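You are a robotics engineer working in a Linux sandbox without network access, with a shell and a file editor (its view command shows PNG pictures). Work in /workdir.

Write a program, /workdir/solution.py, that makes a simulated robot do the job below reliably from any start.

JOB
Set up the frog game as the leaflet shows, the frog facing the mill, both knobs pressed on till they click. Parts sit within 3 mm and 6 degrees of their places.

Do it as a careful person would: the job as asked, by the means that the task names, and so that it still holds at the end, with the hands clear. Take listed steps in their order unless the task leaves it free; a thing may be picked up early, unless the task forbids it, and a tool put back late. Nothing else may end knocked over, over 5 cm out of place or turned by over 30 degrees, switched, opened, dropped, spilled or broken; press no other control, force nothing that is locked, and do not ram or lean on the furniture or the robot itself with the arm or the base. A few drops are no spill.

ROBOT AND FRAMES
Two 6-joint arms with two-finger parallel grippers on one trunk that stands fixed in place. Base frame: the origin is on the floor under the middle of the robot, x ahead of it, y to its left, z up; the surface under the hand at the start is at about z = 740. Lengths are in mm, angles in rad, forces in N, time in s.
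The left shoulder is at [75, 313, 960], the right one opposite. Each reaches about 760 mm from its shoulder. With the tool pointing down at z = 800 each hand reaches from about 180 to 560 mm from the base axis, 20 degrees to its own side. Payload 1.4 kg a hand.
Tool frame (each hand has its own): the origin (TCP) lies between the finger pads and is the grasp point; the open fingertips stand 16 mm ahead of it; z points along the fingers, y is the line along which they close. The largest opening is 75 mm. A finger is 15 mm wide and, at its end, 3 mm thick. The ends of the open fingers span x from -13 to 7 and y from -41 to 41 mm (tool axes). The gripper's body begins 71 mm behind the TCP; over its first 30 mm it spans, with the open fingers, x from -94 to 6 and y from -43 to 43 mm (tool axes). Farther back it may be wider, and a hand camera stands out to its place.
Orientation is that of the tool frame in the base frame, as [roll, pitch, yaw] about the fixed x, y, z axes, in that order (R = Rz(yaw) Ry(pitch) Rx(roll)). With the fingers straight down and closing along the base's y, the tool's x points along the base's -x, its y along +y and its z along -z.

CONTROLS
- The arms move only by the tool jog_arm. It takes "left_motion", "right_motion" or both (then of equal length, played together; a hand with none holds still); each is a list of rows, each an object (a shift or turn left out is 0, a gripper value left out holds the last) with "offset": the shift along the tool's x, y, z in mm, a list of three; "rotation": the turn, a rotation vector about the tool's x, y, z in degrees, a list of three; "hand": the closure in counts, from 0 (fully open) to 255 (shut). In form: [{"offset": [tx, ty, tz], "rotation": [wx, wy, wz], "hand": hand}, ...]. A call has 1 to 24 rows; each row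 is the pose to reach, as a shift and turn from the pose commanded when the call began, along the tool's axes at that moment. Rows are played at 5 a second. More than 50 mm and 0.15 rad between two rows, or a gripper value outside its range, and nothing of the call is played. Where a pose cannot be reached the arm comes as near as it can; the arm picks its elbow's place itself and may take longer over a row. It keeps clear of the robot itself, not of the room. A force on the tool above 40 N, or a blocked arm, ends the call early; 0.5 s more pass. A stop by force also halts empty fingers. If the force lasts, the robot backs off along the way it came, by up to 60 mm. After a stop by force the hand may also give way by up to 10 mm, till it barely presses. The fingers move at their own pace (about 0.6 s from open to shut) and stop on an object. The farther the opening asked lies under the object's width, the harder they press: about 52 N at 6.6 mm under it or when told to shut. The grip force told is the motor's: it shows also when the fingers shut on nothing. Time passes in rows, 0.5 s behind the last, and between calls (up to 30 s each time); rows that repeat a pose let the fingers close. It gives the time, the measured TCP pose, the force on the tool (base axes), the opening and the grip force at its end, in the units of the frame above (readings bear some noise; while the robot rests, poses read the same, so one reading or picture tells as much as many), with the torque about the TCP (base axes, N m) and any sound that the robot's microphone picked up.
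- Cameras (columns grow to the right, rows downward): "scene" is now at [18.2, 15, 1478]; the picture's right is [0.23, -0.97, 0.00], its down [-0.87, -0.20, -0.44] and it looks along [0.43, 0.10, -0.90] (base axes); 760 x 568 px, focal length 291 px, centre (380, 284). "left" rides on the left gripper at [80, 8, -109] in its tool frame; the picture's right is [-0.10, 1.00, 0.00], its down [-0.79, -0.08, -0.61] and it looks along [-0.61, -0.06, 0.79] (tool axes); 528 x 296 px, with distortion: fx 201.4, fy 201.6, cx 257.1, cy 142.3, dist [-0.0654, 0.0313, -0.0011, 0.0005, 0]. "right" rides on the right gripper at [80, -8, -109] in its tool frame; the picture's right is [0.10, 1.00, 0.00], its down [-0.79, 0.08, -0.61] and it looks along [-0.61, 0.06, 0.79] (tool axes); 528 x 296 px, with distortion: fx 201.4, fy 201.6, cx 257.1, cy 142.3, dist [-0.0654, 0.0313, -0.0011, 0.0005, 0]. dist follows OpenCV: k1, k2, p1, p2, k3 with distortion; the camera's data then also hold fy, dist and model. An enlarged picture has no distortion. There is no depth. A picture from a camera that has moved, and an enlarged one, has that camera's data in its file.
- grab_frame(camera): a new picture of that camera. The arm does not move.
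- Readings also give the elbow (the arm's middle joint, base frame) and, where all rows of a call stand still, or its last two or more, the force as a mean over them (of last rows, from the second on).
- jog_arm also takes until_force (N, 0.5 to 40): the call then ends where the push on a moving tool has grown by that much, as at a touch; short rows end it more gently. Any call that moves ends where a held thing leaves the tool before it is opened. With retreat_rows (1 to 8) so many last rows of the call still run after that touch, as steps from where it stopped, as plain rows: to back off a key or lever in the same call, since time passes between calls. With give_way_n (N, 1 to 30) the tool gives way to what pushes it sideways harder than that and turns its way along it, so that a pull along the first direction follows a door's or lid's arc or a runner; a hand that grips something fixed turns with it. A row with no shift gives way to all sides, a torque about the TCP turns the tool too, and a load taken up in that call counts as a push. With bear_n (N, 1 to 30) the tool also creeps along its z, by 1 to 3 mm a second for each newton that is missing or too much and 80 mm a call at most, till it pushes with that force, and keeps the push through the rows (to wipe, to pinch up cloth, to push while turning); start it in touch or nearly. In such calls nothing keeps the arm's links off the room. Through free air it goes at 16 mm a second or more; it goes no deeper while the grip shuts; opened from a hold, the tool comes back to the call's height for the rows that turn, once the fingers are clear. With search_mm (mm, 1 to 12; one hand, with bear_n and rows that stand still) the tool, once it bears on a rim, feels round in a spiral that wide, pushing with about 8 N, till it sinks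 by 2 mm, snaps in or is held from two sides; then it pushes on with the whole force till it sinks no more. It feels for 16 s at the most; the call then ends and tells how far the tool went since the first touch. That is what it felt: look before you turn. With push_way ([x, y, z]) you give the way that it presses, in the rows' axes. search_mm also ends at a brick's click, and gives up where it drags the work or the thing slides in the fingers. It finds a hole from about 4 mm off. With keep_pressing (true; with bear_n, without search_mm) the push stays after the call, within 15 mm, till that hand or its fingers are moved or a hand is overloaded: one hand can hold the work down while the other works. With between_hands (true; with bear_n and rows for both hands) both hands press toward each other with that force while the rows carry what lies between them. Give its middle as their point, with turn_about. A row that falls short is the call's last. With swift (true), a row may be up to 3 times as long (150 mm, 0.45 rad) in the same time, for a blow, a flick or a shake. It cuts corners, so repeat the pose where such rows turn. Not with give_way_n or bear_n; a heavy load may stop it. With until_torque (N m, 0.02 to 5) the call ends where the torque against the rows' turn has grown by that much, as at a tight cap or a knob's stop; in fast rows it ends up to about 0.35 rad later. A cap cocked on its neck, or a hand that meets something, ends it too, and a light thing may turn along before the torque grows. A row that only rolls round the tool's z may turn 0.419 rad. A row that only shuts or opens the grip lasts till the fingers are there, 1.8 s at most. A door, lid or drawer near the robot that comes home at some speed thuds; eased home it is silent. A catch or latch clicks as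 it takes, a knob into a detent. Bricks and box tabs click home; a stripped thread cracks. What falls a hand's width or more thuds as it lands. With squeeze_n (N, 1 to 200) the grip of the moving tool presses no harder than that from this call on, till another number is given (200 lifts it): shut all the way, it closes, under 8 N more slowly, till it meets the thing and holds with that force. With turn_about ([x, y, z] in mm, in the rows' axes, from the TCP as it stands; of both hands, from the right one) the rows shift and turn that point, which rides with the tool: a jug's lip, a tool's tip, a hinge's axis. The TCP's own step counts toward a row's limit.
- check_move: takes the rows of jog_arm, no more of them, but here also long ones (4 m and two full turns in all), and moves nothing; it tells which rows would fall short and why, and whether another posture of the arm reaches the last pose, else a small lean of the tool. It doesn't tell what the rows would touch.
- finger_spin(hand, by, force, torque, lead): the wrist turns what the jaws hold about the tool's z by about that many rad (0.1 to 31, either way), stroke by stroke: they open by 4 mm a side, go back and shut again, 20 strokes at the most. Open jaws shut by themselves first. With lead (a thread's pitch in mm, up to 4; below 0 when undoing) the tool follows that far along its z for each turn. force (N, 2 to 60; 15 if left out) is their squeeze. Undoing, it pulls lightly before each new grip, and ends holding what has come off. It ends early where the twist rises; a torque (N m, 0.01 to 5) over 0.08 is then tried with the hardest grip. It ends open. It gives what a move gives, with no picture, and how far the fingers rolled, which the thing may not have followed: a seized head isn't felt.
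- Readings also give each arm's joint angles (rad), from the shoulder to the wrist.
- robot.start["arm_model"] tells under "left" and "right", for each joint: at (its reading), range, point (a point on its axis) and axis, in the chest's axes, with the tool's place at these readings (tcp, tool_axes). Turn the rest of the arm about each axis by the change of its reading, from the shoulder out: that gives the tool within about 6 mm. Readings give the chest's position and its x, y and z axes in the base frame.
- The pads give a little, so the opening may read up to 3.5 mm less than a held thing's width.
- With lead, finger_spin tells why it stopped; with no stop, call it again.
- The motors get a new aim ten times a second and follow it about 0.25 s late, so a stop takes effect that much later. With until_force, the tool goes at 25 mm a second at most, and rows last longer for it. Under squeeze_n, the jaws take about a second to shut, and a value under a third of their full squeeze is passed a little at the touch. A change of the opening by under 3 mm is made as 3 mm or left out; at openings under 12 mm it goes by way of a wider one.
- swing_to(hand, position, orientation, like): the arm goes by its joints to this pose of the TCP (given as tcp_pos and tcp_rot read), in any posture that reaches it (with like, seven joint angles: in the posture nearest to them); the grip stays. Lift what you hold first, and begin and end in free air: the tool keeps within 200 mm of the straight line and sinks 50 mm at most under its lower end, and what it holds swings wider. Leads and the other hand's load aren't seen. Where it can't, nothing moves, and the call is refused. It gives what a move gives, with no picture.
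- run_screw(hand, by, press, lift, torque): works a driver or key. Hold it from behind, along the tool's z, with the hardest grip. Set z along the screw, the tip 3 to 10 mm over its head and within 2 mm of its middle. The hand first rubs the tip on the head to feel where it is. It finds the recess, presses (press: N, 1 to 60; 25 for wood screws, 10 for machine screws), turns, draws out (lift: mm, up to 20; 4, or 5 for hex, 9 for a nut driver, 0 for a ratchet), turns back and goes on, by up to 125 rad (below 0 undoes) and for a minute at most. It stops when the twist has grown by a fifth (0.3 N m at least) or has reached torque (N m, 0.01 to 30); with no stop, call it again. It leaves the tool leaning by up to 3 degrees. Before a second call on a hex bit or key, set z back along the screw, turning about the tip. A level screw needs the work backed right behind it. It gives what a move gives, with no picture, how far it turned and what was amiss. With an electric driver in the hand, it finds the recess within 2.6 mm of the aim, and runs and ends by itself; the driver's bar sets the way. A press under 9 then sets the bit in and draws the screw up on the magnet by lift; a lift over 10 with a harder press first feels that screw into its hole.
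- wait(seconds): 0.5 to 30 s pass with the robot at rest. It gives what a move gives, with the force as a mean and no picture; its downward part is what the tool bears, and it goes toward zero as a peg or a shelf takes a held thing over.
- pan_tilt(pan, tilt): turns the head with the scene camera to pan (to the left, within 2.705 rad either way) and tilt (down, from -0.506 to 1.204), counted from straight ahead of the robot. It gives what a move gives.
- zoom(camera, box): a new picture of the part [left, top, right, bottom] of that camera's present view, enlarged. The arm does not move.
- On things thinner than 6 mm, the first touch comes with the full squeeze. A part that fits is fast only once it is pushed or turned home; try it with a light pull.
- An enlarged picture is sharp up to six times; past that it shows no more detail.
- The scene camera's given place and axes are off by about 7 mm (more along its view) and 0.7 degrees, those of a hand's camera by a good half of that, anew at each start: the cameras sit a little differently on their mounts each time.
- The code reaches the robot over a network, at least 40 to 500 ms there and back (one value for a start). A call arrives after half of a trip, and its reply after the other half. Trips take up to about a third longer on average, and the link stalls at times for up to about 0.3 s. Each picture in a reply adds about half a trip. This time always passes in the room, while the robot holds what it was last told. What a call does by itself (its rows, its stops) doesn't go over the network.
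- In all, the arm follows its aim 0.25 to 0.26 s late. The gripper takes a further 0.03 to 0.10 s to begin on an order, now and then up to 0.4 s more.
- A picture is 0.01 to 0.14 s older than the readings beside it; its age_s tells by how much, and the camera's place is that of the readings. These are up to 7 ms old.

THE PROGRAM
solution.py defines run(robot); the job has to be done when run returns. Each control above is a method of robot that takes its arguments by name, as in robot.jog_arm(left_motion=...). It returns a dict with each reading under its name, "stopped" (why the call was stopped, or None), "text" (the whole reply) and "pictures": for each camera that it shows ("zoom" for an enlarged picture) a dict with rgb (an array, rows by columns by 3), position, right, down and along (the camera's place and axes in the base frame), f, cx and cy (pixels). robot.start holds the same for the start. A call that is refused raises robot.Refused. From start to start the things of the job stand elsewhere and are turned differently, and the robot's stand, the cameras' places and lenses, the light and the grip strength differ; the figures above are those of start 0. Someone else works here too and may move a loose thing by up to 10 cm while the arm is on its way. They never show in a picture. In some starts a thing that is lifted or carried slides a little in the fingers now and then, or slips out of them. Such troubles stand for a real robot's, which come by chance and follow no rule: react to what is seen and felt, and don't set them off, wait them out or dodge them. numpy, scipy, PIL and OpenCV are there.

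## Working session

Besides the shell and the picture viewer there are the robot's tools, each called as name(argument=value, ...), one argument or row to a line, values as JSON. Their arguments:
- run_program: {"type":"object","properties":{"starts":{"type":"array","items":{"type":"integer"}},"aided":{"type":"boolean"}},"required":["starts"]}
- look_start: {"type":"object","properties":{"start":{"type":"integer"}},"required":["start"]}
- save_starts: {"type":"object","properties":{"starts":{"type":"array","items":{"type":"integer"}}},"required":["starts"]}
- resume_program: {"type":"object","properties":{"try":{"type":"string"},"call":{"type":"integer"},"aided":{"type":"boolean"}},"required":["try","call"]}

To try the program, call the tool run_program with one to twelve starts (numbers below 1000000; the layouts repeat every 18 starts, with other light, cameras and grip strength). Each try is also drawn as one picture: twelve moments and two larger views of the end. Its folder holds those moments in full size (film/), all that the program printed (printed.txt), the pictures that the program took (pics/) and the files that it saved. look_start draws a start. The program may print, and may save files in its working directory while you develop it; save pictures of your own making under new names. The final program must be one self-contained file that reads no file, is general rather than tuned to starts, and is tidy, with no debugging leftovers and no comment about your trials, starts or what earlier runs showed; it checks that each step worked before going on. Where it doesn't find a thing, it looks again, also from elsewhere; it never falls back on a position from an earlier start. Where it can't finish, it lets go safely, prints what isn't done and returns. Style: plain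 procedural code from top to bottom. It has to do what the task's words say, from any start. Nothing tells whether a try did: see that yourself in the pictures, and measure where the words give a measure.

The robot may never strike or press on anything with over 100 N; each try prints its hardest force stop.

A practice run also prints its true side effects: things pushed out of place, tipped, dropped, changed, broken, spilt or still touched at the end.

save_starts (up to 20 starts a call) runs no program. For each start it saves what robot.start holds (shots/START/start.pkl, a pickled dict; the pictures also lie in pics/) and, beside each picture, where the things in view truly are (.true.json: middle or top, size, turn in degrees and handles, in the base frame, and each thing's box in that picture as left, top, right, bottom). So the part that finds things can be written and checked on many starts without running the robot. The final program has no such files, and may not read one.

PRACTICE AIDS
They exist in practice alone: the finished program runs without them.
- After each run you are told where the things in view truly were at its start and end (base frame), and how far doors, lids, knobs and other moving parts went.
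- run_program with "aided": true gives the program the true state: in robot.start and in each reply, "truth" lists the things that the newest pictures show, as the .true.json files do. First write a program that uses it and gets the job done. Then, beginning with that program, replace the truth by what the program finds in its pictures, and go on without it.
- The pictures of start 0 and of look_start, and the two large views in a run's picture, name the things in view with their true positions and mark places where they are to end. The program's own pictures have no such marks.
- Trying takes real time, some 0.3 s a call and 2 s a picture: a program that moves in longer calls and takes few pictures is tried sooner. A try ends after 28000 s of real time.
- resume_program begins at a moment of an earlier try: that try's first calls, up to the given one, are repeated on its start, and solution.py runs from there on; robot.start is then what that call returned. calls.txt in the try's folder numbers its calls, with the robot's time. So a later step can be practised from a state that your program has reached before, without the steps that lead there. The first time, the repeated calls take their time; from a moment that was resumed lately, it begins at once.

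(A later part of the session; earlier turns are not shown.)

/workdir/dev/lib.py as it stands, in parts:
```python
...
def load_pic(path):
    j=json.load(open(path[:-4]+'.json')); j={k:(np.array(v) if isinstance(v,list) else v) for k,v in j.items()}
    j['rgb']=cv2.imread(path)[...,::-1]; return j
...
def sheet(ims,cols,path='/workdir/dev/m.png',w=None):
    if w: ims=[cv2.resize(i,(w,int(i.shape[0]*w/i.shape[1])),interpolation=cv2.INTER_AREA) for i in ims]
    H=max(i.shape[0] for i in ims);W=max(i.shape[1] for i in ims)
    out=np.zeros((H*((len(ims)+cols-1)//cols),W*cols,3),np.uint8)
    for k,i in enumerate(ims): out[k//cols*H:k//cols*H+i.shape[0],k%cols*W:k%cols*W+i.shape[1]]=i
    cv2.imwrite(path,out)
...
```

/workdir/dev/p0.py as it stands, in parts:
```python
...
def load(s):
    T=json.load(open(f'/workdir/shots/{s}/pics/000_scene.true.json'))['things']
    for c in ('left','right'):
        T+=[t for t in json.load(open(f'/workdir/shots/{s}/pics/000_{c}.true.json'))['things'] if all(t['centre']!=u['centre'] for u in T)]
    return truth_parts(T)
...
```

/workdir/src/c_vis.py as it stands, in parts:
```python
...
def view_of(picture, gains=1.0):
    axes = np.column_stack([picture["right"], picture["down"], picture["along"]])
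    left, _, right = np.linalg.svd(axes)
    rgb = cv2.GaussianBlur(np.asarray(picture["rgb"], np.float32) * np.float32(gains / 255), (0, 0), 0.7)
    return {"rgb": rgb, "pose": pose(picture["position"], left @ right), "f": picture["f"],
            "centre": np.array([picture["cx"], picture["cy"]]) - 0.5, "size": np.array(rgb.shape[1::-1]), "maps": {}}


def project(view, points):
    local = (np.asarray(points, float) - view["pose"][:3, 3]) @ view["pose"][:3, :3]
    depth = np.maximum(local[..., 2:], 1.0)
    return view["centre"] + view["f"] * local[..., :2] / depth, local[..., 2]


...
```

```bash
cd /workdir; cat src/f_see.py
```

```text
# ---------------------------------------------------------------- seeing

AREA = box((200, 830), (-590, 590), (TABLE, TABLE + 60))
SCENE_RATIO = 6.0
PARTS = []


def bodies_of(part, frame=None):
    return [(shape, part["pose"] if frame is None else frame) for shape in part["kind"]["shapes"]]


def corners_of(part):
    return apply(part["pose"], part["kind"]["hull"]["corners"])


def known_parts(but=None):
    return [part for part in PARTS if part is not but and part["pose"] is not None]


def furniture():
    return [(shape, WORLD[name]) for name, shape in (("board", BOARD), ("rack", RACK)) if name in WORLD]


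def robot_bodies():
    bodies = []
    for hand, arm in ARMS.items():
        tool = tool_at(hand)
        bodies += fingers_at(tool, arm["opening"]) + [(HAND_BODY, tool), (HAND_CAMERAS[hand], tool)]
        bodies += links_at(hand, arm["joints"] + arm["errors"][:6])
    return bodies


def in_the_way(view, but=None):
    """All known bodies that may hide a part, or the board, from this view."""
    bodies = [body for part in known_parts(but) for body in bodies_of(part)] + furniture()[1 if but is None else 0:]
    return bodies + [(shape, frame) for shape, frame in robot_bodies() if shape is not HAND_CAMERAS.get(view["camera"])]


def enlarged(camera, whole, points, margin):
    """An enlarged view of the points, or of all that the camera sees; whole is its plain view."""
    size = whole["size"]
    middle, half = size / 2, size / 2
    if points is not None:
        pixels = project(whole, points)[0]
        middle = (pixels.max(axis=0) + pixels.min(axis=0)) / 2
        half = size * np.clip(((np.ptp(pixels, axis=0) / 2 + margin) / size).max(), 0.5 / SCENE_RATIO, 0.5)
        middle = np.clip(middle, half, size - half)
    reply = WORLD["robot"].zoom(camera=camera, box=[int(round(edge)) for edge in np.r_[middle - half, middle + half]])
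    return dict(view_of(reply["pictures"]["zoom"], WORLD["gains"][camera]), camera=camera)


def scene_view(points, margin=8):
    view = enlarged("scene", WORLD["overview"], points, margin)
    view["pose"] = WORLD["scene error"] @ view["pose"]
    return view


def camera_at(hand, joints, errors, torques):
    """The tool's pose as its camera would have it, if that sat on its mount as told."""
    return erring_tool(hand, joints, errors, torques) @ motion(errors[16:], LENS)


def hand_camera(hand):
    arm = ARMS[hand]
    return camera_at(hand, arm["joints"], arm["errors"], gravity_torques(hand, arm["joints"])) @ arm["mount"]["pose"]


def hand_view(hand, points=None, margin=25):
    arm = ARMS[hand]
    view = enlarged(hand, dict(arm["mount"], pose=hand_camera(hand)), points, margin)
    arm["joints"] = joints_for(hand, view["pose"] @ inverse(arm["mount"]["pose"]))[0]
    view["pose"] = hand_camera(hand)
    return view


def grey_gains(view):
    """The gains that make the table look grey in this view."""
    spots = box(np.linspace(200, 720, 27), np.linspace(-640, 640, 65), [TABLE])
    colours = sample(view["rgb"], project(view, spots[in_picture(view, spots)])[0])
    if len(colours) < 50:
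        return np.ones(3)
    grey = np.median(colours, axis=0)
    return grey.mean() / grey


def set_errors(hand, errors):
    ARMS[hand].update({"errors": errors, "from foot": inverse(motion(errors[10:16], shoulder(hand)))})


def sight_board(hand):
    """Learns the arm's errors from its camera's view of the board; returns whether the board was made out."""
    arm, view = ARMS[hand], hand_view(hand)
    joints, errors = arm["joints"], arm["errors"]
    torques = gravity_torques(hand, joints)
    expected = camera_at(hand, joints, errors, torques)
    rates = np.column_stack([twist_between(expected, camera_at(hand, joints, errors + step, torques)) * 100
                             for step in np.diag(ERROR_SIZE / 100)])
    unexplained = spread_of(0.5, 0.12) ** 2
    doubt = rates @ (arm["doubt"] / np.outer(ERROR_SIZE, ERROR_SIZE)) @ rates.T + unexplained
    spread = np.linalg.cholesky(doubt) * (1.3 if len(arm["sightings"]) < 2 else 2.5)
    shift, share, scatter = fit([(view, in_the_way(view))], [(BOARD, WORLD["board"])], spread, expected[:3, 3])
    log("sight", hand, share, twist_between(expected, inverse(shift) @ expected) * [1, 1, 1, 57, 57, 57], np.sqrt(np.diag(scatter)[:3]))
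    if share < 0.55:
        return False
    arm["sightings"].append((joints, torques, inverse(shift) @ expected, scatter, rates))
    # The newest sighting counts most, so that the errors are right where the arm now is.
    weights = [np.linalg.inv(seen[3] + unexplained * (0.1 if seen is arm["sightings"][-1] else 1)) for seen in arm["sightings"]]
    knowledge = np.eye(len(errors)) + sum(seen[4].T @ weight @ seen[4] for seen, weight in zip(arm["sightings"], weights))
    for _ in range(3):
        pull = sum(seen[4].T @ weight @ twist_between(camera_at(hand, seen[0], errors, seen[1]), seen[2])
                   for seen, weight in zip(arm["sightings"], weights))
        errors = errors + ERROR_SIZE * np.linalg.solve(knowledge, pull - (errors - ERROR_MEAN) / ERROR_SIZE)
    arm["doubt"] = np.linalg.inv(knowledge) * np.outer(ERROR_SIZE, ERROR_SIZE)
    set_errors(hand, errors)
    return True


def evidence(view, colour, but=None):
    """Per pixel, how much it speaks for a yet unknown thing of this colour."""
    value = likeness(view, colour) - 0.4
    bodies = in_the_way(view, but or {})
    value = np.where(silhouette(view, bodies) > 0, np.maximum(value, -0.04), value)
    alike = silhouette(view, [body for body in bodies if body[0]["colour"] == colour or (colour == "brown" and body[0] is RACK)])
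    if colour == "brown":
        top = {"pieces": [BOARD["corners"][BOARD["corners"][:, 2] == 0]]}
        alike |= silhouette(view, [(BOARD, WORLD["board"])]) - silhouette(view, [(top, WORLD["board"])]) == 1
    return np.where(cv2.dilate(alike, np.ones((3, 3), np.uint8)) > 0, -0.04, value).astype(np.float32)


def level_under(point):
    if "board" in WORLD and (np.abs(apply(inverse(WORLD["board"]), point)[:2]) < BOARD_HALF).all():
        return WORLD["board"][2, 3]
    return TABLE


def guesses(view, value, shape, stances):
    """Where the shape, in one of its stances on a level, covers most of the evidence: (score, pose), the best first."""
    value = np.where(silhouette(view, [({"pieces": [AREA]}, np.eye(4))]) > 0, value, np.minimum(value, 0))
    _, _, blobs, middles = cv2.connectedComponentsWithStats(cv2.dilate((value > 0.1).astype(np.uint8), np.ones((3, 3), np.uint8)))
    found = []
    for index in [k for k in np.argsort(-blobs[:, 4]) if k and blobs[k, 4] > 40][:7]:
        for stance in stances:
            height = apply(stance, shape["middle"])[2]
            spot = on_level(view, middles[index], TABLE + height)
            spot = on_level(view, middles[index], level_under(spot) + height)
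            frame = shifted(stance, spot - apply(stance, shape["middle"]))
            pixels = project(view, apply(frame, shape["corners"]))[0]
            corner, size = np.floor(pixels.min(axis=0)), np.ceil(np.ptp(pixels, axis=0)).astype(int) + 2
            window = np.maximum(blobs[index, 2:4], size) + size // 2 + 4
            start = np.round(blobs[index, :2] + (blobs[index, 2:4] - window) / 2)
            patch = cv2.getRectSubPix(value, tuple(int(n) for n in window), tuple(start + (window - 1) / 2))
            scores = cv2.matchTemplate(patch, silhouette(view, [(shape, frame)], corner, size).astype(np.float32), cv2.TM_CCORR)
            _, score, _, best = cv2.minMaxLoc(scores)
            frame = shifted(frame, on_level(view, middles[index] + start + best - corner, spot[2]) - spot)
            if frame[0, 3] < AREA[:, 0].max() - 20:
                found.append((score, frame))
    return sorted(found, key=lambda guess: -guess[0])


def stances_of(kind, rests):
    stances = []
    for rest in rests:
        for angle in np.radians(np.arange(-180, 180, 15)):
            stance = pose(rotation=rot_z(angle)) @ rest
            if all(np.abs(stance @ twin - other).max() > 0.01 for other in stances for twin in kind["twins"]):
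                stances.append(stance)
    return stances


def cover(view, part, frame):
    """The share of the part's visible skin that shows its colour, and the share that is visible."""
    shape, eye = part["kind"]["shapes"][0], view["pose"][:3, 3]
    points, normals = apply(frame, shape["skin"][:, :3]), shape["skin"][:, 3:] @ frame[:3, :3].T
    points = points[(np.sum(normals * unit(eye - points), axis=1) > 0.2) & ~hidden(points, eye, bodies_of(part, frame))]
    seen = points[in_picture(view, points) & ~hidden(points, eye, in_the_way(view, part), shrink=-1.5)]
    if len(seen) < 5:
        return 0.0, 0.0
    return float(np.mean(sample(likeness(view, shape["colour"]), project(view, seen)[0]) > 0.3)), len(seen) / len(points)


def fit_part(part, frame, views, spread, pivot=None):
    """The part's pose in the views, starting from this frame, and how well it fits there, from 0 to 1."""
    pivot = apply(frame, part["kind"]["hull"]["middle"]) if pivot is None else pivot
    shift, share, _ = fit([(view, in_the_way(view, part)) for view in views], bodies_of(part, frame), spread, pivot)
    coloured = max(cover(view, part, shift @ frame)[0] for view in views)
    return shift @ frame, share * min(1.0, coloured / 0.7)


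def find_parts(view):
    """Looks in a wide view for the parts whose places are unknown, and checks each find in an enlarged one."""
    dismissed = np.zeros(view["size"][::-1], bool)
    for lying in (False, True):
        for colour in ("green", "red", "blue", "yellow", "brown"):
            for _ in range(8):
                lost = {part["name"]: part for part in PARTS if part["pose"] is None and part["kind"]["colour"] == colour}
                if not lost:
                    break
                value, found = np.where(dismissed, np.float32(-0.04), evidence(view, colour)), []
                for part in lost.values():
                    kind = part["kind"]
                    rests = kind["rests"] if lying else [shifted(kind["rests"][0], 5 * Z * ("panel" in part["name"]))]
                    found += [guess + (part,) for guess in guesses(view, value, kind["shapes"][0], stances_of(kind, rests))]
                found = sorted([guess for guess in found if guess[0] > 8], key=lambda guess: -guess[0])
                if not found:
                    break
                if not confirm(found, lying):
                    dismissed |= silhouette(view, bodies_of(found[0][2], found[0][1])) > 0
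            dismissed[:] = False
            if "rack" not in WORLD and colour == "green":
                place_rack()


def confirm(found, lying):
    """Fits the best few guesses at the best one's spot to an enlarged view, and notes the one that fits."""
    best_score, best_frame, best_part = found[0]
    spot = apply(best_frame, best_part["kind"]["hull"]["middle"])
    view = scene_view(apply(best_frame, best_part["kind"]["hull"]["corners"]))
    tried, fits = [], []
    for score, frame, part in found:
        kind = part["kind"]
        near = np.linalg.norm(apply(frame, kind["hull"]["middle"]) - spot) < 35
        new = all(other is not part or np.linalg.norm(turn_vector(inverse(before) @ frame @ twin)) > 0.35
                  for other, before in tried for twin in kind["twins"])
        if near and new and score > 0.6 * best_score and len(tried) < (8 if lying else 4):
            tried.append((part, frame))
            frame, share = fit_part(part, frame, [view], spread_of((3.5, 3.5, 0.5), (4, 4, 9) if lying else (0.4, 0.4, 9)))
            fits.append((share + 0.25 * score / best_score, share, frame, part))
    _, share, frame, part = max(fits, key=lambda result: result[0])
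    log("confirm", part["name"], best_score, frame[:3, 3], np.degrees(heading(frame)), [(f[3]["name"][:5], round(f[1], 2)) for f in fits])
    if share > 0.5:
        part["pose"] = frame
        if part["name"] == "back panel":
            face_writing(part, view)
    return share > 0.5


def face_writing(part, view):
    """Turns the back panel's pose so that the side with the white writing is its -x side."""
    near_side = np.sign(apply(inverse(part["pose"]), view["pose"][:3, 3])[0])
    points = apply(part["pose"], box([3 * near_side], np.arange(-110, 110, 2), np.arange(40, 76, 2)))
    points = points[~hidden(points, view["pose"][:3, 3], in_the_way(view, part))]
    palest = sample(view["rgb"], project(view, points)[0]).min(axis=1)
    written = np.mean(palest > 1.5 * np.median(palest) + 0.05)
    log("writing", written, near_side)
    if (written > 0.03) == (near_side > 0):
        part["pose"] = part["pose"] @ pose(rotation=rot_z(np.pi))


def place_rack():
    panels = [part["pose"] for part in known_parts() if "panel" in part["name"]]
    if len(panels) == 3:
        middle = np.mean([frame[:3, 3] for frame in panels], axis=0)
        WORLD["rack"] = pose((middle[0], middle[1], TABLE), rot_z(heading(panels[-1])))


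def find_board(view):
    """Fits the board, free in all directions, to enlarged views; returns its pose as the scene camera has it."""
    stances = [pose(BOARD_HEIGHT * Z, rot_z(angle)) for angle in np.radians(np.arange(-30, 31, 6))]
    value = (likeness(view, "pale") - 0.4).astype(np.float32)
    for _, frame in guesses(view, value, BOARD, stances)[:25:4]:
        close = scene_view(apply(frame, BOARD["corners"]), 12)
        for spread in (spread_of((8, 8, 7), (0.7, 0.7, 3)), spread_of((2, 2, 6), 0.6)):
            shift, share, _ = fit([(close, in_the_way(close))], [(BOARD, frame)], spread, frame[:3, 3])
            frame = shift @ frame
        log("board", frame[:3, 3], np.degrees(turn_vector(frame)), share)
        if share > 0.6:
            return frame
    raise Setback("the board was not found")


def move_board(frame):
    for part in PARTS:
        if part["place"] is not None:
            part["pose"] = frame @ inverse(WORLD["board"]) @ part["pose"]
    WORLD["board"] = frame


def follow_board(spread=1.5):
    """Notes where the board now lies; returns the view that was taken."""
    frame = WORLD["board"]
    view = scene_view(np.vstack([apply(frame, BOARD["corners"]), apply(frame, box((-100, 100), (-140, 140), [110]))]), 3 + spread)
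    shift, share, _ = fit([(view, in_the_way(view))], [(BOARD, frame)],
                          spread_of((spread, spread, 0.02), (0.005, 0.005, spread / 3)), frame[:3, 3])
    log("follow board", (shift @ frame)[:3, 3], np.degrees(heading(shift @ frame)), share)
    if share < 0.6:
        if spread < 20:
            return follow_board(4 * spread)
        raise Setback("the board was lost from sight")
    move_board(pose(np.r_[(shift @ frame)[:2, 3], TABLE + BOARD_HEIGHT], rot_z(heading(shift @ frame))))
    return view
```

```bash
cd /workdir; cat src/g_plan.py src/h_board.py src/y_dev.py src/z_run.py; cat dev/lib.py dev/p0.py dev/build.sh
```

```text
# ---------------------------------------------------------------- planning

UNSEEN = (solid([box((200, 900), (-600, 600), (TABLE, TABLE + 115))], 60), np.eye(4))


def obstacles(but=None):
    bodies = [(part["kind"]["hull"], part["pose"]) for part in known_parts(but)] + furniture() + [ROBOT_PLATE]
    return bodies if "board" in WORLD else bodies + [UNSEEN]


def clearance(points, bodies, enough=25.0, floor=TABLE):
    """About how far the points stay from the bodies and the table; more than enough is not told."""
    low, high = points.min(axis=0), points.max(axis=0)
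    least = min(enough, low[2] - floor)
    for shape, frame in bodies:
        middle, half = apply(frame, shape["middle"]), np.abs(frame[:3, :3]) @ shape["half"] + max(least, 0)
        if (middle - half < high).all() and (middle + half > low).all():
            near = points[(np.abs(points - middle) < half).all(axis=1)]
            if len(near):
                least = min(least, -depth_in(shape, apply(inverse(frame), near)).max())
    return least


def raised(hand, joints, rise):
    joints = joints_for(hand, shifted(arm_chain(hand, joints)[1], rise * Z))[0]
    return np.clip(joints, JOINT_LOW + [0.05, 0.05, 0.55, 0.05, 0.05, 0.05], JOINT_HIGH - 0.05)


def route(hand, goal):
    """Joint readings along a free way to the goal, for the hand and what it holds."""
    arm = ARMS[hand]
    points = hand_points(hand, arm["opening"])
    if arm["part"]:
        points = np.vstack([points, apply(arm["hold"], arm["part"]["kind"]["points"])])
    other = "left" if hand == "right" else "right"
    bodies = obstacles(arm["part"]) + links_at(other, ARMS[other]["joints"]) + [(HAND_BODY, tool_at(other))]
    start, ends = arm["joints"], [tool_at(hand), tool_at(hand, goal)]
    rooms = [clearance(apply(tool, points), bodies) for tool in ends]
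    best = (-np.inf, None)
    for up, down in ((0, 0), (50, 0), (0, 50), (50, 50), (110, 0), (0, 110), (110, 110), (180, 180), (260, 260)):
        way = [raised(hand, start, up)] * (up > 0) + [raised(hand, goal, down)] * (down > 0) + [goal]
        worst = 0.0
        for a, b in zip([start] + way, way):
            for joints in np.linspace(a, b, 2 + int(np.abs(b - a) @ [30, 25, 20, 12, 10, 7]))[1:]:
                if worst > best[0]:
                    tool = tool_at(hand, joints)
                    wanted = min(25, *(room + 0.15 * np.linalg.norm(tool[:3, 3] - end[:3, 3]) - 2 for room, end in zip(rooms, ends)))
                    worst = min(worst, clearance(apply(tool, points), bodies) / max(wanted, 1) - 1)
        best = max(best, (worst, way), key=lambda option: option[0])
        if worst == 0:
            break
    if best[0] < -0.7:
        raise Setback("the %s arm has no free way" % hand)
    return best[1]


def travel(hand, tool, opening=None):
    arm = ARMS[hand]
    arm["sag"] = np.zeros(6)
    play({hand: paced(hand, route(hand, joints_at(hand, tool)), 30 if arm["part"] else 40)}, opening)
    if np.linalg.norm(tool_at(hand)[:3, 3] - tool[:3, 3]) > 25:
        hold_still(hand)
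        raise Setback("the %s arm fell short" % hand)


def park(hand):
    tool = upright_tool((250, 520 * SIDES[hand], 985), 0.3 * SIDES[hand], 0.1)
    if np.linalg.norm(tool_at(hand)[:3, 3] - tool[:3, 3]) > 40:
        travel(hand, tool)


def holds_of(kind):
    """All ways to hold a part of this kind: the tool's poses in its frame, the widths, and how much each is disliked."""
    holds = [(upright_tool(point, np.arctan2(-line[0], line[1]) + flip, lean) @ pose(-PAD - shallow * Z), width, dislike + shallow / 6)
             for point, line, width, dislike in kind["grips"] for flip in (0, np.pi) for shallow in (0, 7)
             for lean in np.radians(np.arange(-130, 131, 6))]
    tools, widths, dislikes = map(np.array, zip(*holds))
    return {"tools": tools, "widths": widths, "dislikes": dislikes}


def station(part, holds, frame, rise, slack_needed, skews=(0,)):
    """A pose at which the part may be taken or left, with a cost for each hand, hold and twin from reach alone.

    With skews (degrees) the fingers may also come askew and turn the part as they shut.
    """
    middle = apply(frame, part["kind"]["hull"]["middle"])
    frames = np.array([motion((0, 0, 0, 0, 0, np.radians(skew)), middle) @ frame @ twin for skew in skews for twin in part["kind"]["twins"]])
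    tools = frames[None] @ holds["tools"][:, None]
    lowest = np.array([[7, 0, 16, 1], [-3.5, 0, 16, 1], [105, 0, -119, 1], [90, 0, -104, 1], [-96, 0, -68, 1]])
    able = (tools[..., 2, 2] < -0.1) & (np.abs(tools[..., 2, 1]) < 0.6) & ((tools[..., 2, :] @ lowest.T).min(axis=-1) > TABLE + 2)
    lean = np.arcsin(np.clip(-tools[able][:, 2, 0], -1, 1))
    askew = np.repeat(np.abs(skews), len(part["kind"]["twins"]))[np.nonzero(able)[1]]
    costs = np.full((2,) + able.shape, np.inf)
    for side, hand in enumerate(SIDES):
        joints, slack = reach(hand, tools[able])
        slack = np.minimum(slack, reach(hand, pose(rise * Z) @ tools[able])[1])
        cost = (np.maximum(45 - slack, 0) / 24) ** 2 + ((lean - 0.2) / 0.6) ** 2 + (joints[:, 4] / 1.2) ** 2 + (joints[:, 5] / 2.5) ** 2
        costs[side][able] = np.where(slack > slack_needed, cost + askew / 6 + (askew / 14) ** 2, np.inf)
    return {"part": part, "holds": holds, "frame": frame, "frames": frames, "costs": costs, "least": costs.min(axis=2),
            "bodies": obstacles(part), "exits": {}}


def way_out(hand, place, tool, width):
    """The best way for the open hand to and from a hold at a station: (cost, opening, that way's shift)."""
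    own = [(place["part"]["kind"]["hull"], place["frame"])]
    best = (np.inf, None, None)
    for margin, dislike in ((22, 0.0), (12, 0.8)):
        opening = min(WIDEST, width + margin)
        points = apply(tool, hand_points(hand, opening))
        at_hold = clearance(points, place["bodies"], 12)
        if at_hold < 2 or clearance(points, own, 4, 0) < 1:
            continue
        for upward, length in ((0.4, 75), (0.0, 75), (1.0, 60), (0.2, 40)):
            way, room = length * unit(upward * Z - (1 - upward) * tool[:3, 2]), at_hold
            if dislike + 15 / length + ((12 - room) / 4) ** 2 >= best[0] or reach(hand, shifted(tool, way))[1] < 4:
                continue
            for share in (0.15, 0.35, 0.6, 1):
                if room >= 2:
                    room = min(room, clearance(points + share * way, place["bodies"], 12))
                    room *= clearance(points + share * way, own, 4, 0) >= 1
            if room >= 2:
                best = min(best, (dislike + 15 / length + ((12 - room) / 4) ** 2, opening, way), key=lambda option: option[0])
    return best


def checked(place, side, hold):
    """Whether the cheapest twin's cost for this hand and hold already counts the room; if not, it does from now on."""
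    twin, holds = place["costs"][side, hold].argmin(), place["holds"]
    if (side, hold, twin) in place["exits"]:
        return True
    found = way_out(list(SIDES)[side], place, place["frames"][twin] @ holds["tools"][hold], holds["widths"][hold])
    place["exits"][side, hold, twin] = found
    place["costs"][side, hold, twin] += found[0]
    place["least"][side, hold] = place["costs"][side, hold].min()
    return False


def cheapest(places):
    """The cost, hand and hold that serve all these stations best, as far as is known."""
    totals = sum(place["least"] for place in places) + places[0]["holds"]["dislikes"]
    side, hold = np.unravel_index(totals.argmin(), totals.shape)
    return totals[side, hold], side, hold


def best_move(places, limit=np.inf):
    """The cheapest hand and hold with room at all these stations, or None if that would cost more than the limit."""
    while True:
        cost, side, hold = cheapest(places)
        if not cost < limit:
            return None
        if all(checked(place, side, hold) for place in places):
            break
    holds, ends = places[0]["holds"], []
    for place in places:
        twin = place["costs"][side, hold].argmin()
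        _, opening, way = place["exits"][side, hold, twin]
        ends.append({"frame": place["frames"][twin], "opening": opening, "exit": way})
    return {"cost": cost, "hand": list(SIDES)[side], "hold": holds["tools"][hold], "width": holds["widths"][hold], "ends": ends}


def free_spots(part, avoid=()):
    """A few spots on the table, apart from each other, with the most room for the part and a hand."""
    bodies = obstacles(part) + list(avoid)
    ring = lathe([(part["kind"]["hull"]["half"][:2].max(), z) for z in (5, 25)] + [(1, 15)], sides=10)
    options = []
    for spot in box(np.arange(260, 621, 30), np.arange(-510, 511, 30), [TABLE]):
        distance = min(np.linalg.norm((spot - shoulder(hand))[:2]) for hand in SIDES)
        room = clearance(ring + spot, bodies, 70, 0)
        if room > 18:
            options.append((room - abs(distance - 380) / 4 - np.linalg.norm(spot - part["pose"][:3, 3]) / 25, spot))
    spots = []
    for _, spot in sorted(options, key=lambda option: -option[0]):
        if len(spots) < 5 and all(np.linalg.norm(spot - other) > 100 for other in spots):
            spots.append(spot)
    return spots


def table_stations(part, holds, spots, rests):
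    return [station(part, holds, shifted(stance, spot), 30, 15) for spot in spots for stance in stances_of(part["kind"], rests)]


def pick_station(part, holds):
    round_or_racked = part["name"] == "knob" or "panel" in part["name"]
    return station(part, holds, part["pose"], 30, 5, (0,) if round_or_racked else np.arange(-25, 26, 5))


def plan_move(part, target, rise):
    """The part's next move: to its target, or, where no good hold serves both ends, to a free spot on the table."""
    holds = holds_of(part["kind"])
    start, end = pick_station(part, holds), station(part, holds, target, rise, 14)
    direct = best_move([start, end])
    limit = direct["cost"] - 4 if direct else np.inf
    if limit > 2 and "panel" not in part["name"]:
        spots, rests, best = free_spots(part), part["kind"]["rests"], None
        stops = table_stations(part, holds, spots, rests[:1])
        for bound, stop in sorted(((cheapest([start, s])[0] + cheapest([s, end])[0], s) for s in stops), key=lambda option: option[0]):
            first = best_move([start, stop], limit - cheapest([stop, end])[0]) if bound < limit else None
            second = first and best_move([stop, end], limit - first["cost"])
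            if second:
                best, limit = first, first["cost"] + second["cost"]
        if not best and not direct:
            useful = [stop for stop in stops if cheapest([stop, end])[0] < np.inf]
            for stop in table_stations(part, holds, spots[:2], rests) if useful else []:
                onward = min(cheapest([stop, other])[0] for other in useful)
                first = best_move([start, stop], limit - onward) if onward < limit else None
                if first:
                    best, limit = first, first["cost"] + onward
        if best:
            return dict(best, final=False)
    return direct and dict(direct, final=True)

# ---------------------------------------------------------------- getting ready, and sliding the board

WORK_X = 375.0  # with the board's middle here, the arms reach its back posts
# Poses from which the left hand's camera looks at the board to learn the arm's errors: (x, y, z) from the board, yaw, lean.
LOOKS = [((-200, 175, 150), -2.0, 0.4), ((-140, 255, 170), -1.9, -0.4), ((-270, 45, 100), -1.5, -0.2), ((-200, 45, 110), 0.5, -0.3),
         ((-120, 95, 100), 0.4, 0.9), ((30, 35, 110), -0.3, 0.7), ((50, 245, 170), -1.0, 0.8)]


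def get_ready(robot):
    pictures = robot.start["pictures"]
    WORLD.update({"robot": robot, "scene error": np.eye(4), "gains": {name: grey_gains(view_of(pictures[name])) for name in pictures}})
    take_readings(robot.start)
    for hand, arm in ARMS.items():
        view = view_of(pictures[hand])
        arm["mount"] = {"pose": inverse(arm["read"]) @ view["pose"], "f": 0.97 * view["f"], "centre": view["centre"], "size": view["size"]}
        set_errors(hand, ERROR_MEAN)
        hold_still(hand)
    for hand in SIDES:
        park(hand)
    robot.pan_tilt(pan=0.0, tilt=1.03)
    WORLD["overview"] = view_of(robot.grab_frame(camera="scene")["pictures"]["scene"])
    PARTS[:] = [{"name": name, "kind": kind, "pose": None, "place": None} for name, kind in KINDS.items() for _ in kind["places"]]


def survey():
    """Finds the board, which also puts the scene camera's pose right, and the parts."""
    seen = find_board(scene_view(AREA, 0))
    WORLD["board"] = WORLD["home"] = pose((seen[0, 3], seen[1, 3], TABLE + BOARD_HEIGHT), rot_z(heading(seen)))
    WORLD["scene error"] = WORLD["board"] @ inverse(seen)
    WORLD["overview"]["pose"] = WORLD["scene error"] @ WORLD["overview"]["pose"]
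    find_parts(scene_view(AREA, 0))


def learn_arm(hand):
    side = SIDES[hand]
    for offset, yaw, lean in LOOKS:
        tool = upright_tool(WORLD["board"][:3, 3] + np.multiply(offset, (1, side, 1)), side * yaw, lean)
        if reach(hand, tool)[1] > 5:
            travel(hand, tool, WIDEST)
            sight_board(hand)
    if len(ARMS[hand]["sightings"]) < 4:
        raise Setback("the %s hand's camera did not make out the board" % hand)


def slide_board(goal, pushers, within):
    """Slides the board to the goal with both hands; pushers holds the shut fingers' poses in the board's frame."""
    tools = {hand: WORLD["board"] @ pushers[hand] for hand in SIDES}
    for hand, tool in tools.items():
        travel(hand, shifted(tool, 45 * Z), 0)
        sight_board(hand)
    for hand, tool in tools.items():
        move(hand, [shifted(tool, 25 * Z)])
        settle(hand, shifted(tool, 25 * Z), 2)
        move(hand, [tool], 8)
    way = unit(goal[:3, 3] - WORLD["board"][:3, 3])
    for _ in range(6):
        twist, before = twist_between(WORLD["board"], goal), WORLD["board"]
        if twist[:3] @ way < within:
            break
        shares = np.linspace(0, 1, 3 + int(np.linalg.norm(twist[:3]) / 8))[1:]
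        aims = {hand: tool_at(hand, joints_for(hand, ARMS[hand]["aim"])[0]) for hand in SIDES}
        places = {hand: tool_at(hand)[:3, 3] for hand in SIDES}
        play({hand: [joints_at(hand, motion(twist * share, before[:3, 3]) @ aims[hand]) for share in shares] for hand in SIDES})
        for hand in SIDES:
            log("slide", hand, ARMS[hand]["force"], (joints_for(hand, ARMS[hand]["aim"])[0] - ARMS[hand]["joints"]) * 1000, joint_rates(hand, ARMS[hand]["joints"])[:3].T @ ARMS[hand]["force"] / 100, tool_at(hand)[:3, 3])
        gone = np.mean([(tool_at(hand)[:3, 3] - places[hand]) @ way for hand in SIDES])
        move_board(shifted(before, gone * way))
        follow_board(5)
    tools = {hand: shifted(tool_at(hand), -3 * way) for hand in SIDES}
    play({hand: paced(hand, straight(hand, [tool]), 8) for hand, tool in tools.items()})
    play({hand: paced(hand, straight(hand, [shifted(tool, 45 * Z)]), 12) for hand, tool in tools.items()})
    follow_board()


def pull_board():
    """Draws the board toward the robot by its two front holes."""
    pushers = {}
    for hand, side in SIDES.items():
        tools = [upright_tool((HOLE_X, side * HOLE_Y, 0), -0.2 * side, lean) @ pose((6, 0, 2)) for lean in np.arange(0, 0.6, 0.03)]
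        pushers[hand] = next((tool for tool in tools if reach(hand, shifted(WORLD["board"] @ tool, 45 * Z))[1] > 12), tools[-1])
    slide_board(shifted(WORLD["home"], (WORK_X - WORLD["home"][0, 3]) * X), pushers, 8)

import time
DEV = {"file": None, "t0": time.time()}


def log(*items):
    def show(item):
        if isinstance(item, np.ndarray):
            return np.array2string(item, precision=1, suppress_small=True, max_line_width=250)
        return "%.2f" % item if isinstance(item, (float, np.floating)) else str(item)
    print("%4.0f" % time.process_time(), *map(show, items), file=DEV["file"], flush=True)


def run(robot):
    DEV["file"] = open("log.txt", "w")
    get_ready(robot)
    survey()
    for hand in SIDES:
        learn_arm(hand)
        log(hand, (ARMS[hand]["errors"] - ERROR_MEAN) / ERROR_SIZE)
        for opening in (75, 30):
            set_fingers(hand, opening)
            view = hand_view(hand, apply(tool_at(hand), box((-20, 7), (-45, 45), (-20, 16))))
            shift, share, cov = fit([(view, [])], fingers_at(tool_at(hand), ARMS[hand]["opening"]), spread_of(2, 0.1), tool_at(hand)[:3, 3])
            log("fingers", ARMS[hand]["opening"], (inverse(tool_at(hand)) @ shift @ tool_at(hand))[:3, 3], share)
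        park(hand)
    pull_board()
    hand = "left"
    for lean in (0, 0.7):
        tool = upright_tool((560 if lean else 400, 90 if lean else 60, 790 if not lean else 752), -0.5, lean)
        if lean: tool = upright_tool((470, 60, 790), -0.1, 0.5)
        travel(hand, shifted(tool, 30 * Z), 0)
        for force in ((0, 0, -6), (0, 0, -12), (0, 2.5, -12), (0, -2.5, -12), (2.5, 0, -12), (-2.5, 0, -12)):
            q = joints_at(hand, tool)
            play({hand: paced(hand, [q + yielding(hand, q, force)], 5)})
            reply = take_readings(robot.wait(seconds=1))
            log("press", force, ARMS[hand]["force"], (joints_for(hand, ARMS[hand]["aim"])[0] - ARMS[hand]["joints"]) * 1000, joint_rates(hand, ARMS[hand]["joints"]).T @ np.r_[ARMS[hand]["force"] / 100, 10 * np.array(reply[hand + "_ft_torque"])], tool_at(hand)[:3, 3])
        move(hand, [shifted(tool, 30 * Z)])
        if not lean: park("right")
import glob,sys,pickle,json,time
import numpy as np
np.set_printoptions(precision=2,suppress=True,linewidth=200)
for _f in sorted(glob.glob('/workdir/src/[a-y]_*.py')): exec(compile(open(_f).read(),_f,'exec'))
def pic_of(r): return list(r['pictures'].values())[0]
def load_pic(path):
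    j=json.load(open(path[:-4]+'.json')); j={k:(np.array(v) if isinstance(v,list) else v) for k,v in j.items()}
    j['rgb']=cv2.imread(path)[...,::-1]; return j
def undist(p):
    if 'dist' not in p: return p
    K=np.array([[p['f'],0,p['cx']-.5],[0,p['fy'],p['cy']-.5],[0,0,1]]); K2=K.copy(); K2[1,1]=p['f']
    q=dict(p); q['rgb']=cv2.undistort(np.ascontiguousarray(p['rgb']),K,np.array(p['dist']),None,K2); return q
def draw(view,bodies,others=[],scale=2,crop=None,raw=None):
    im=(np.clip(view['rgb'],0,1)**0.8*255).astype(np.uint8)[...,::-1]
    im=cv2.resize(im,None,fx=scale,fy=scale,interpolation=cv2.INTER_CUBIC); allp=[]
    for k in range(len(bodies)):
        P,n,o=seen_edges(view,bodies,k,others,1500)
        if not len(P): continue
        U=(project(view,P)[0]+.5)*scale-.5; allp.append(U)
        for u,oo in zip(U,o): cv2.circle(im,(int(u[0]*16),int(u[1]*16)),12,(255,255,0) if oo else (255,0,255),-1,cv2.LINE_AA,4)
    if crop and allp:
        U=np.vstack(allp); c=(U.min(0)+U.max(0))/2
        im=cv2.getRectSubPix(im,crop,(float(int(c[0])),float(int(c[1]))))
    return im
def sheet(ims,cols,path='/workdir/dev/m.png',w=None):
    if w: ims=[cv2.resize(i,(w,int(i.shape[0]*w/i.shape[1])),interpolation=cv2.INTER_AREA) for i in ims]
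    H=max(i.shape[0] for i in ims);W=max(i.shape[1] for i in ims)
    out=np.zeros((H*((len(ims)+cols-1)//cols),W*cols,3),np.uint8)
    for k,i in enumerate(ims): out[k//cols*H:k//cols*H+i.shape[0],k%cols*W:k%cols*W+i.shape[1]]=i
    cv2.imwrite(path,out)
def tcp_of(r,h): return pose(r[h+'_tcp_pos'],Rotation.from_euler('xyz',r[h+'_tcp_rot']).as_matrix())
def scatter(x,y,c=None,size=(240,170),xl=None,yl=None,title=''):
    im=np.full((size[1],size[0],3),255,np.uint8); xl=xl or max(np.abs(x).max(),1e-9); yl=yl or max(np.abs(y).max(),1e-9)
    cv2.line(im,(size[0]//2,0),(size[0]//2,size[1]),(200,200,200)); cv2.line(im,(0,size[1]//2),(size[0],size[1]//2),(200,200,200)); cv2.rectangle(im,(0,0),(size[0]-1,size[1]-1),(0,0,0))
    for k,(a,b) in enumerate(zip(x,y)): cv2.circle(im,(int(size[0]/2*(1+.95*a/xl)),int(size[1]/2*(1-.95*b/yl))),2,[(200,0,0),(0,0,220),(0,160,0)][0 if c is None else int(c[k])],-1)
    cv2.putText(im,'%s x%.3g y%.3g'%(title,xl,yl),(3,12),0,.4,(0,0,0)); return im
from lib import *
NAMES={'cast frog':'frog','mill frame':'mill','paddle wheel':'wheel','post knob':'knob'}
def truth_parts(things):
    out=[]
    for t in things:
        n=NAMES.get(t['name'],t['name'])
        if n not in KINDS: continue
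        yaw=np.radians(t['yaw']+(0 if n=='side panel' else 90)); k=KINDS[n]
        F=pose((t['centre'][0],t['centre'][1],t['foot_top_z'][0]),rot_z(yaw))@k['rests'][0]
        if n=='frog': F=F@pose((5,0,0))
        out.append({'name':n,'kind':k,'pose':F,'place':None})
    return out
def load(s):
    T=json.load(open(f'/workdir/shots/{s}/pics/000_scene.true.json'))['things']
    for c in ('left','right'):
        T+=[t for t in json.load(open(f'/workdir/shots/{s}/pics/000_{c}.true.json'))['things'] if all(t['centre']!=u['centre'] for u in T)]
    return truth_parts(T)
RISE={'back panel':100,'side panel':100}
if __name__=='__main__':
  bx=float(sys.argv[1]); by=float(sys.argv[2])
  for h in SIDES: set_errors(h,ERROR_MEAN)
  for s in map(int,sys.argv[3:]):
    PARTS[:]=load(s); WORLD.pop('rack',None); place_rack(); WORLD.setdefault('rack',pose((540,260,740))); WORLD['board']=pose((bx,by,774)); line=''; t0=time.time()
    for p in PARTS:
        if clearance(apply(p['pose'],p['kind']['points']),furniture()[:1],25,0)<12: p['pose']=shifted(p['pose'],free_spots(p)[0]-p['pose'][:3,3]*[1,1,0]-740*Z); line+='(moved %s) '%p['name']
    for n,k in KINDS.items():
        for i,place in enumerate(k['places']):
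            c=[p for p in PARTS if p['name']==n and p['place'] is None]
            if not c: continue
            p=min(c,key=lambda p:p['pose'][0,3]); line+=n[:2]+n[-2:]*0+':'
            for _ in range(3):
                m=plan_move(p,WORLD['board']@place,RISE.get(n,35))
                if not m: line+='FAIL%s'%p['pose'][:2,3].round(); break
                T=m['ends'][0]['frame']@m['hold']; sk=np.degrees(wrapped(heading(m['ends'][0]['frame'])-heading(p['pose']),2*np.pi/len(k['twins']))); p['pose']=m['ends'][1]['frame']
                line+='%s%.0f/%.0f'%(m['hand'][0],m['cost'],np.degrees(np.arcsin(-T[2,0])))+('w%.0f'%m['width'] if m['width']!=k['grips'][0][2] else '')+('s%.0f'%sk if abs(sk)>1 else '')
                if m['final']: break
                line+='>'
            p['pose']=WORLD['board']@place; p['place']=i; line+=' '
    print(s,'%.0fs'%(time.time()-t0),line,flush=True)
cd /workdir; cat src/[a-z]_*.py > solution.py; python -c "import ast;ast.parse(open('solution.py').read())"; wc -l solution.py
```

View /workdir/start0/pics/000_scene.png

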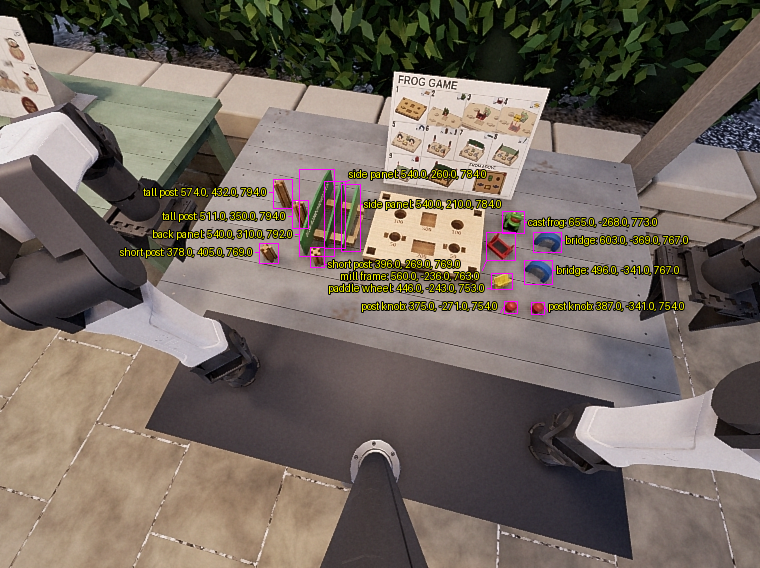

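```bash
cd /workdir; ls runs/010_start1 runs/010_start1/film; cat runs/010_start1/log.txt | tail -22 | cut -c1-220; cd dev; python - <<'E'
from p0 import *
for s in range(18):
    P=load(s)
    print(s,' '.join('%s(%.0f,%.0f)'%(p['name'][:2],*p['pose'][:2,3]) for p in P if abs(p['pose'][1,3]+15)<262 and 'panel' not in p['name']))
E
```

```text
runs/010_start1:
calls.txt
film
film.png
log.txt
pics
printed.txt
solution.py

runs/010_start1/film:
00_0s.png
01_5s.png
02_11s.png
03_26s.png
04_39s.png
05_44s.png
06_57s.png
07_62s.png
08_75s.png
09_87s.png
10_92s.png
11_101s.png
  10 fingers 74.90 [-1.   0.2  0.8] 0.58
  10 fingers 30.00 [-0.8  0.4  0.1] 0.59
  11 sight right 0.86 [ 0.8  9.   1.8  0.6 -1.6 -0.1] [0.7 1.  1.4]
  11 sight right 0.90 [-1.9  0.2  1.5 -0.   0.3 -0.4] [0.9 0.6 1.3]
  11 sight right 0.86 [ 0.2  2.5  0.6  0.1 -0.1  0.1] [0.5 0.7 1.1]
  11 sight right 0.87 [-0.9 -0.   0.3  0.3  0.2  0.1] [0.5 1.  0.6]
  11 sight right 0.85 [-1.6 -1.8 -1.2 -0.1  0.3 -0.1] [0.5 0.4 0.3]
  12 sight right 0.89 [-0.7  0.7  0.1  0.1  0.1  0. ] [0.4 0.4 0.3]
  12 sight right 0.84 [-0.4 -1.3 -0.2  0.1  0.2  0. ] [0.8 0.7 0.8]
  12 right [-0.3  0.3 -0.5 -0.5  0.  -0.1  0.6  0.2 -1.5  0.4 -0.5  1.4 -0.5  0.7  0.5 -0.4  0.1  0.5 -0.6 -0.5  0.3 -0.2]
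  12 fingers 74.90 [-2.   0.5 -0.4] 0.59
  12 fingers 30.40 [-1.8  0.4 -1. ] 0.49
  12 sight left 0.93 [-2.4 -0.6 -0.3 -0.   0.1 -0.2] [0.2 0.2 0.3]
  12 sight right 0.85 [-1.2  0.5 -0.6  0.   0.1  0.1] [0.2 0.2 0.3]
  12 slide left [12.7  1.   7.7] [ -11.4   10.1   15.6  214.7 -146.5  -17. ] [ 33.1 -47.3 -56.3 -26.1  14.9   1.3] [394.6  67.2 785.1]
  12 slide right [13.2 -1.1  8.4] [ 11.4  14.   13.4 230.5 126.7  12.6] [-31.4 -50.3 -61.3 -28.3 -14.1  -1.5] [396.3 -80.6 783.5]
  13 follow board [456.4  -6.8 774. ] -0.03 0.85
  13 slide left [14.6  2.9  6.6] [ -15.    16.4    4.7  179.1 -180.1  -12.4] [ 40.9 -35.9 -47.8 -21.6  21.8   2.3] [307.5  69.6 782.5]
  13 slide right [12.1 -3.2 17.8] [ 12.5  11.8  16.9 195.2 171.7   8.4] [-33.3 -67.1 -65.8 -22.1 -19.5  -2.4] [311.1 -80.7 781.4]
  13 follow board [369.   -4.7 774. ] 1.45 0.79
  13 follow board [367.5  -4.6 774. ] 1.57 0.30
  13 follow board [358.  -5. 774.] 1.47 0.83
0 fr(660,-269) mi(560,-236) wh(446,-243) kn(375,-271)
1 fr(653,-257) mi(512,-231) wh(401,-246)
2 fr(640,-232) mi(541,-276) wh(333,-255) kn(459,-219)
3 mi(503,-255) wh(326,-151)
4 mi(491,-252) wh(363,-272)
5 fr(678,-249) mi(562,-241) wh(453,-271)
6 fr(702,-274) wh(330,-224)
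7 wh(361,-227)
8 wh(412,-228)
9 fr(665,-246) mi(550,-234) wh(346,-187)
10 fr(692,-241) mi(523,-235) wh(386,-239)
11 fr(637,-250) mi(509,-269) wh(390,-158) kn(314,-262)
12 fr(770,-168) wh(428,-250) br(737,-260)
13 fr(645,-265) mi(489,-271) wh(347,-155) br(546,-249) kn(420,-256)
14 mi(489,-239) wh(344,-182)
15 mi(521,-255) wh(363,-261)
16 fr(635,-248) mi(508,-248) wh(417,-262)
17 
```

View /workdir/runs/010_start1/film.png

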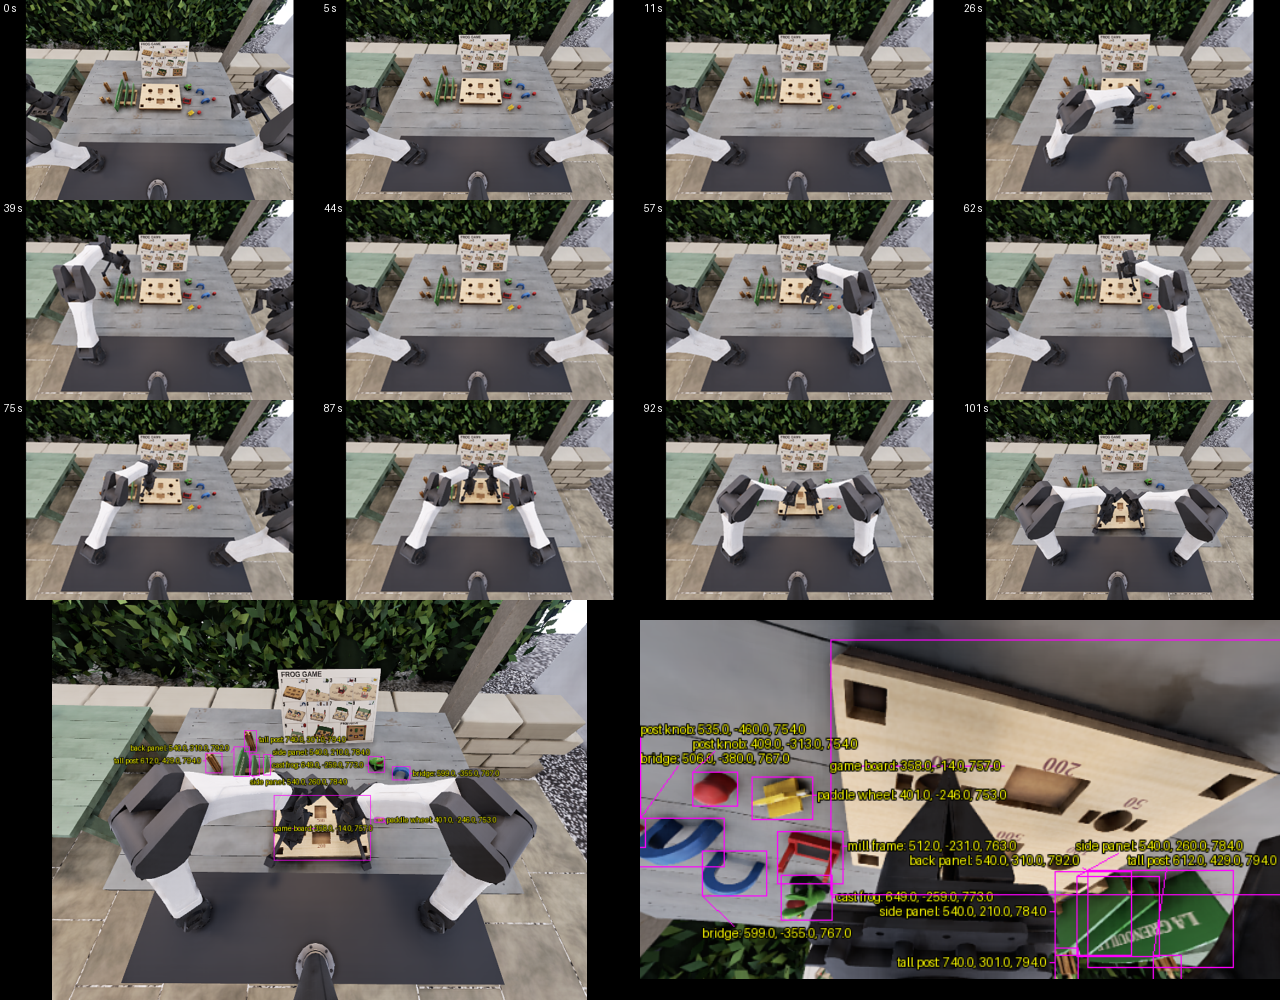

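```bash
cd /workdir/dev; python - <<'E'
from p0 import *
ims=[]
for s in (12,1,6,3,13,17):
    p=load_pic(f'/workdir/shots/{s}/pics/000_scene.png'); v=view_of(p)
    xs,ys=np.meshgrid(np.arange(900,250,-2.),np.arange(450,-450,-2.),indexing='ij')
    P=np.dstack([xs,ys,np.full_like(xs,742)]); U=project(v,P)[0].astype(np.float32)
    im=cv2.remap(np.ascontiguousarray(p['rgb'][...,::-1]),U,None,cv2.INTER_CUBIC)
    for x in (700,800): cv2.line(im,(0,(900-x)//2),(450,(900-x)//2),(0,255,255),1)
    for y in (200,0,-200): cv2.line(im,((450-y)//2,0),((450-y)//2,110),(0,255,255),1)
    ims.append(im)
sheet(ims,3)
for s in range(18):
    print(s,' '.join('%s(%.0f,%.0f)'%(p['name'][:2],*p['pose'][:2,3]) for p in load(s) if p['pose'][0,3]>670),end='; ')
E
```

```text
0 ; 1 ta(740,301); 2 ; 3 ta(766,260); 4 ta(774,344) br(702,-397); 5 ta(681,415) ta(678,361) fr(678,-249); 6 fr(702,-274) br(689,-408); 7 br(736,-356); 8 ta(727,298) fr(675,-277) br(673,-400); 9 br(698,-344); 10 ta(729,373) fr(692,-241); 11 ta(700,276) br(750,-291); 12 fr(770,-168) br(737,-260); 13 br(748,-389); 14 ta(675,417); 15 ta(685,266); 16 br(763,-292); 17 ta(692,358); 
```

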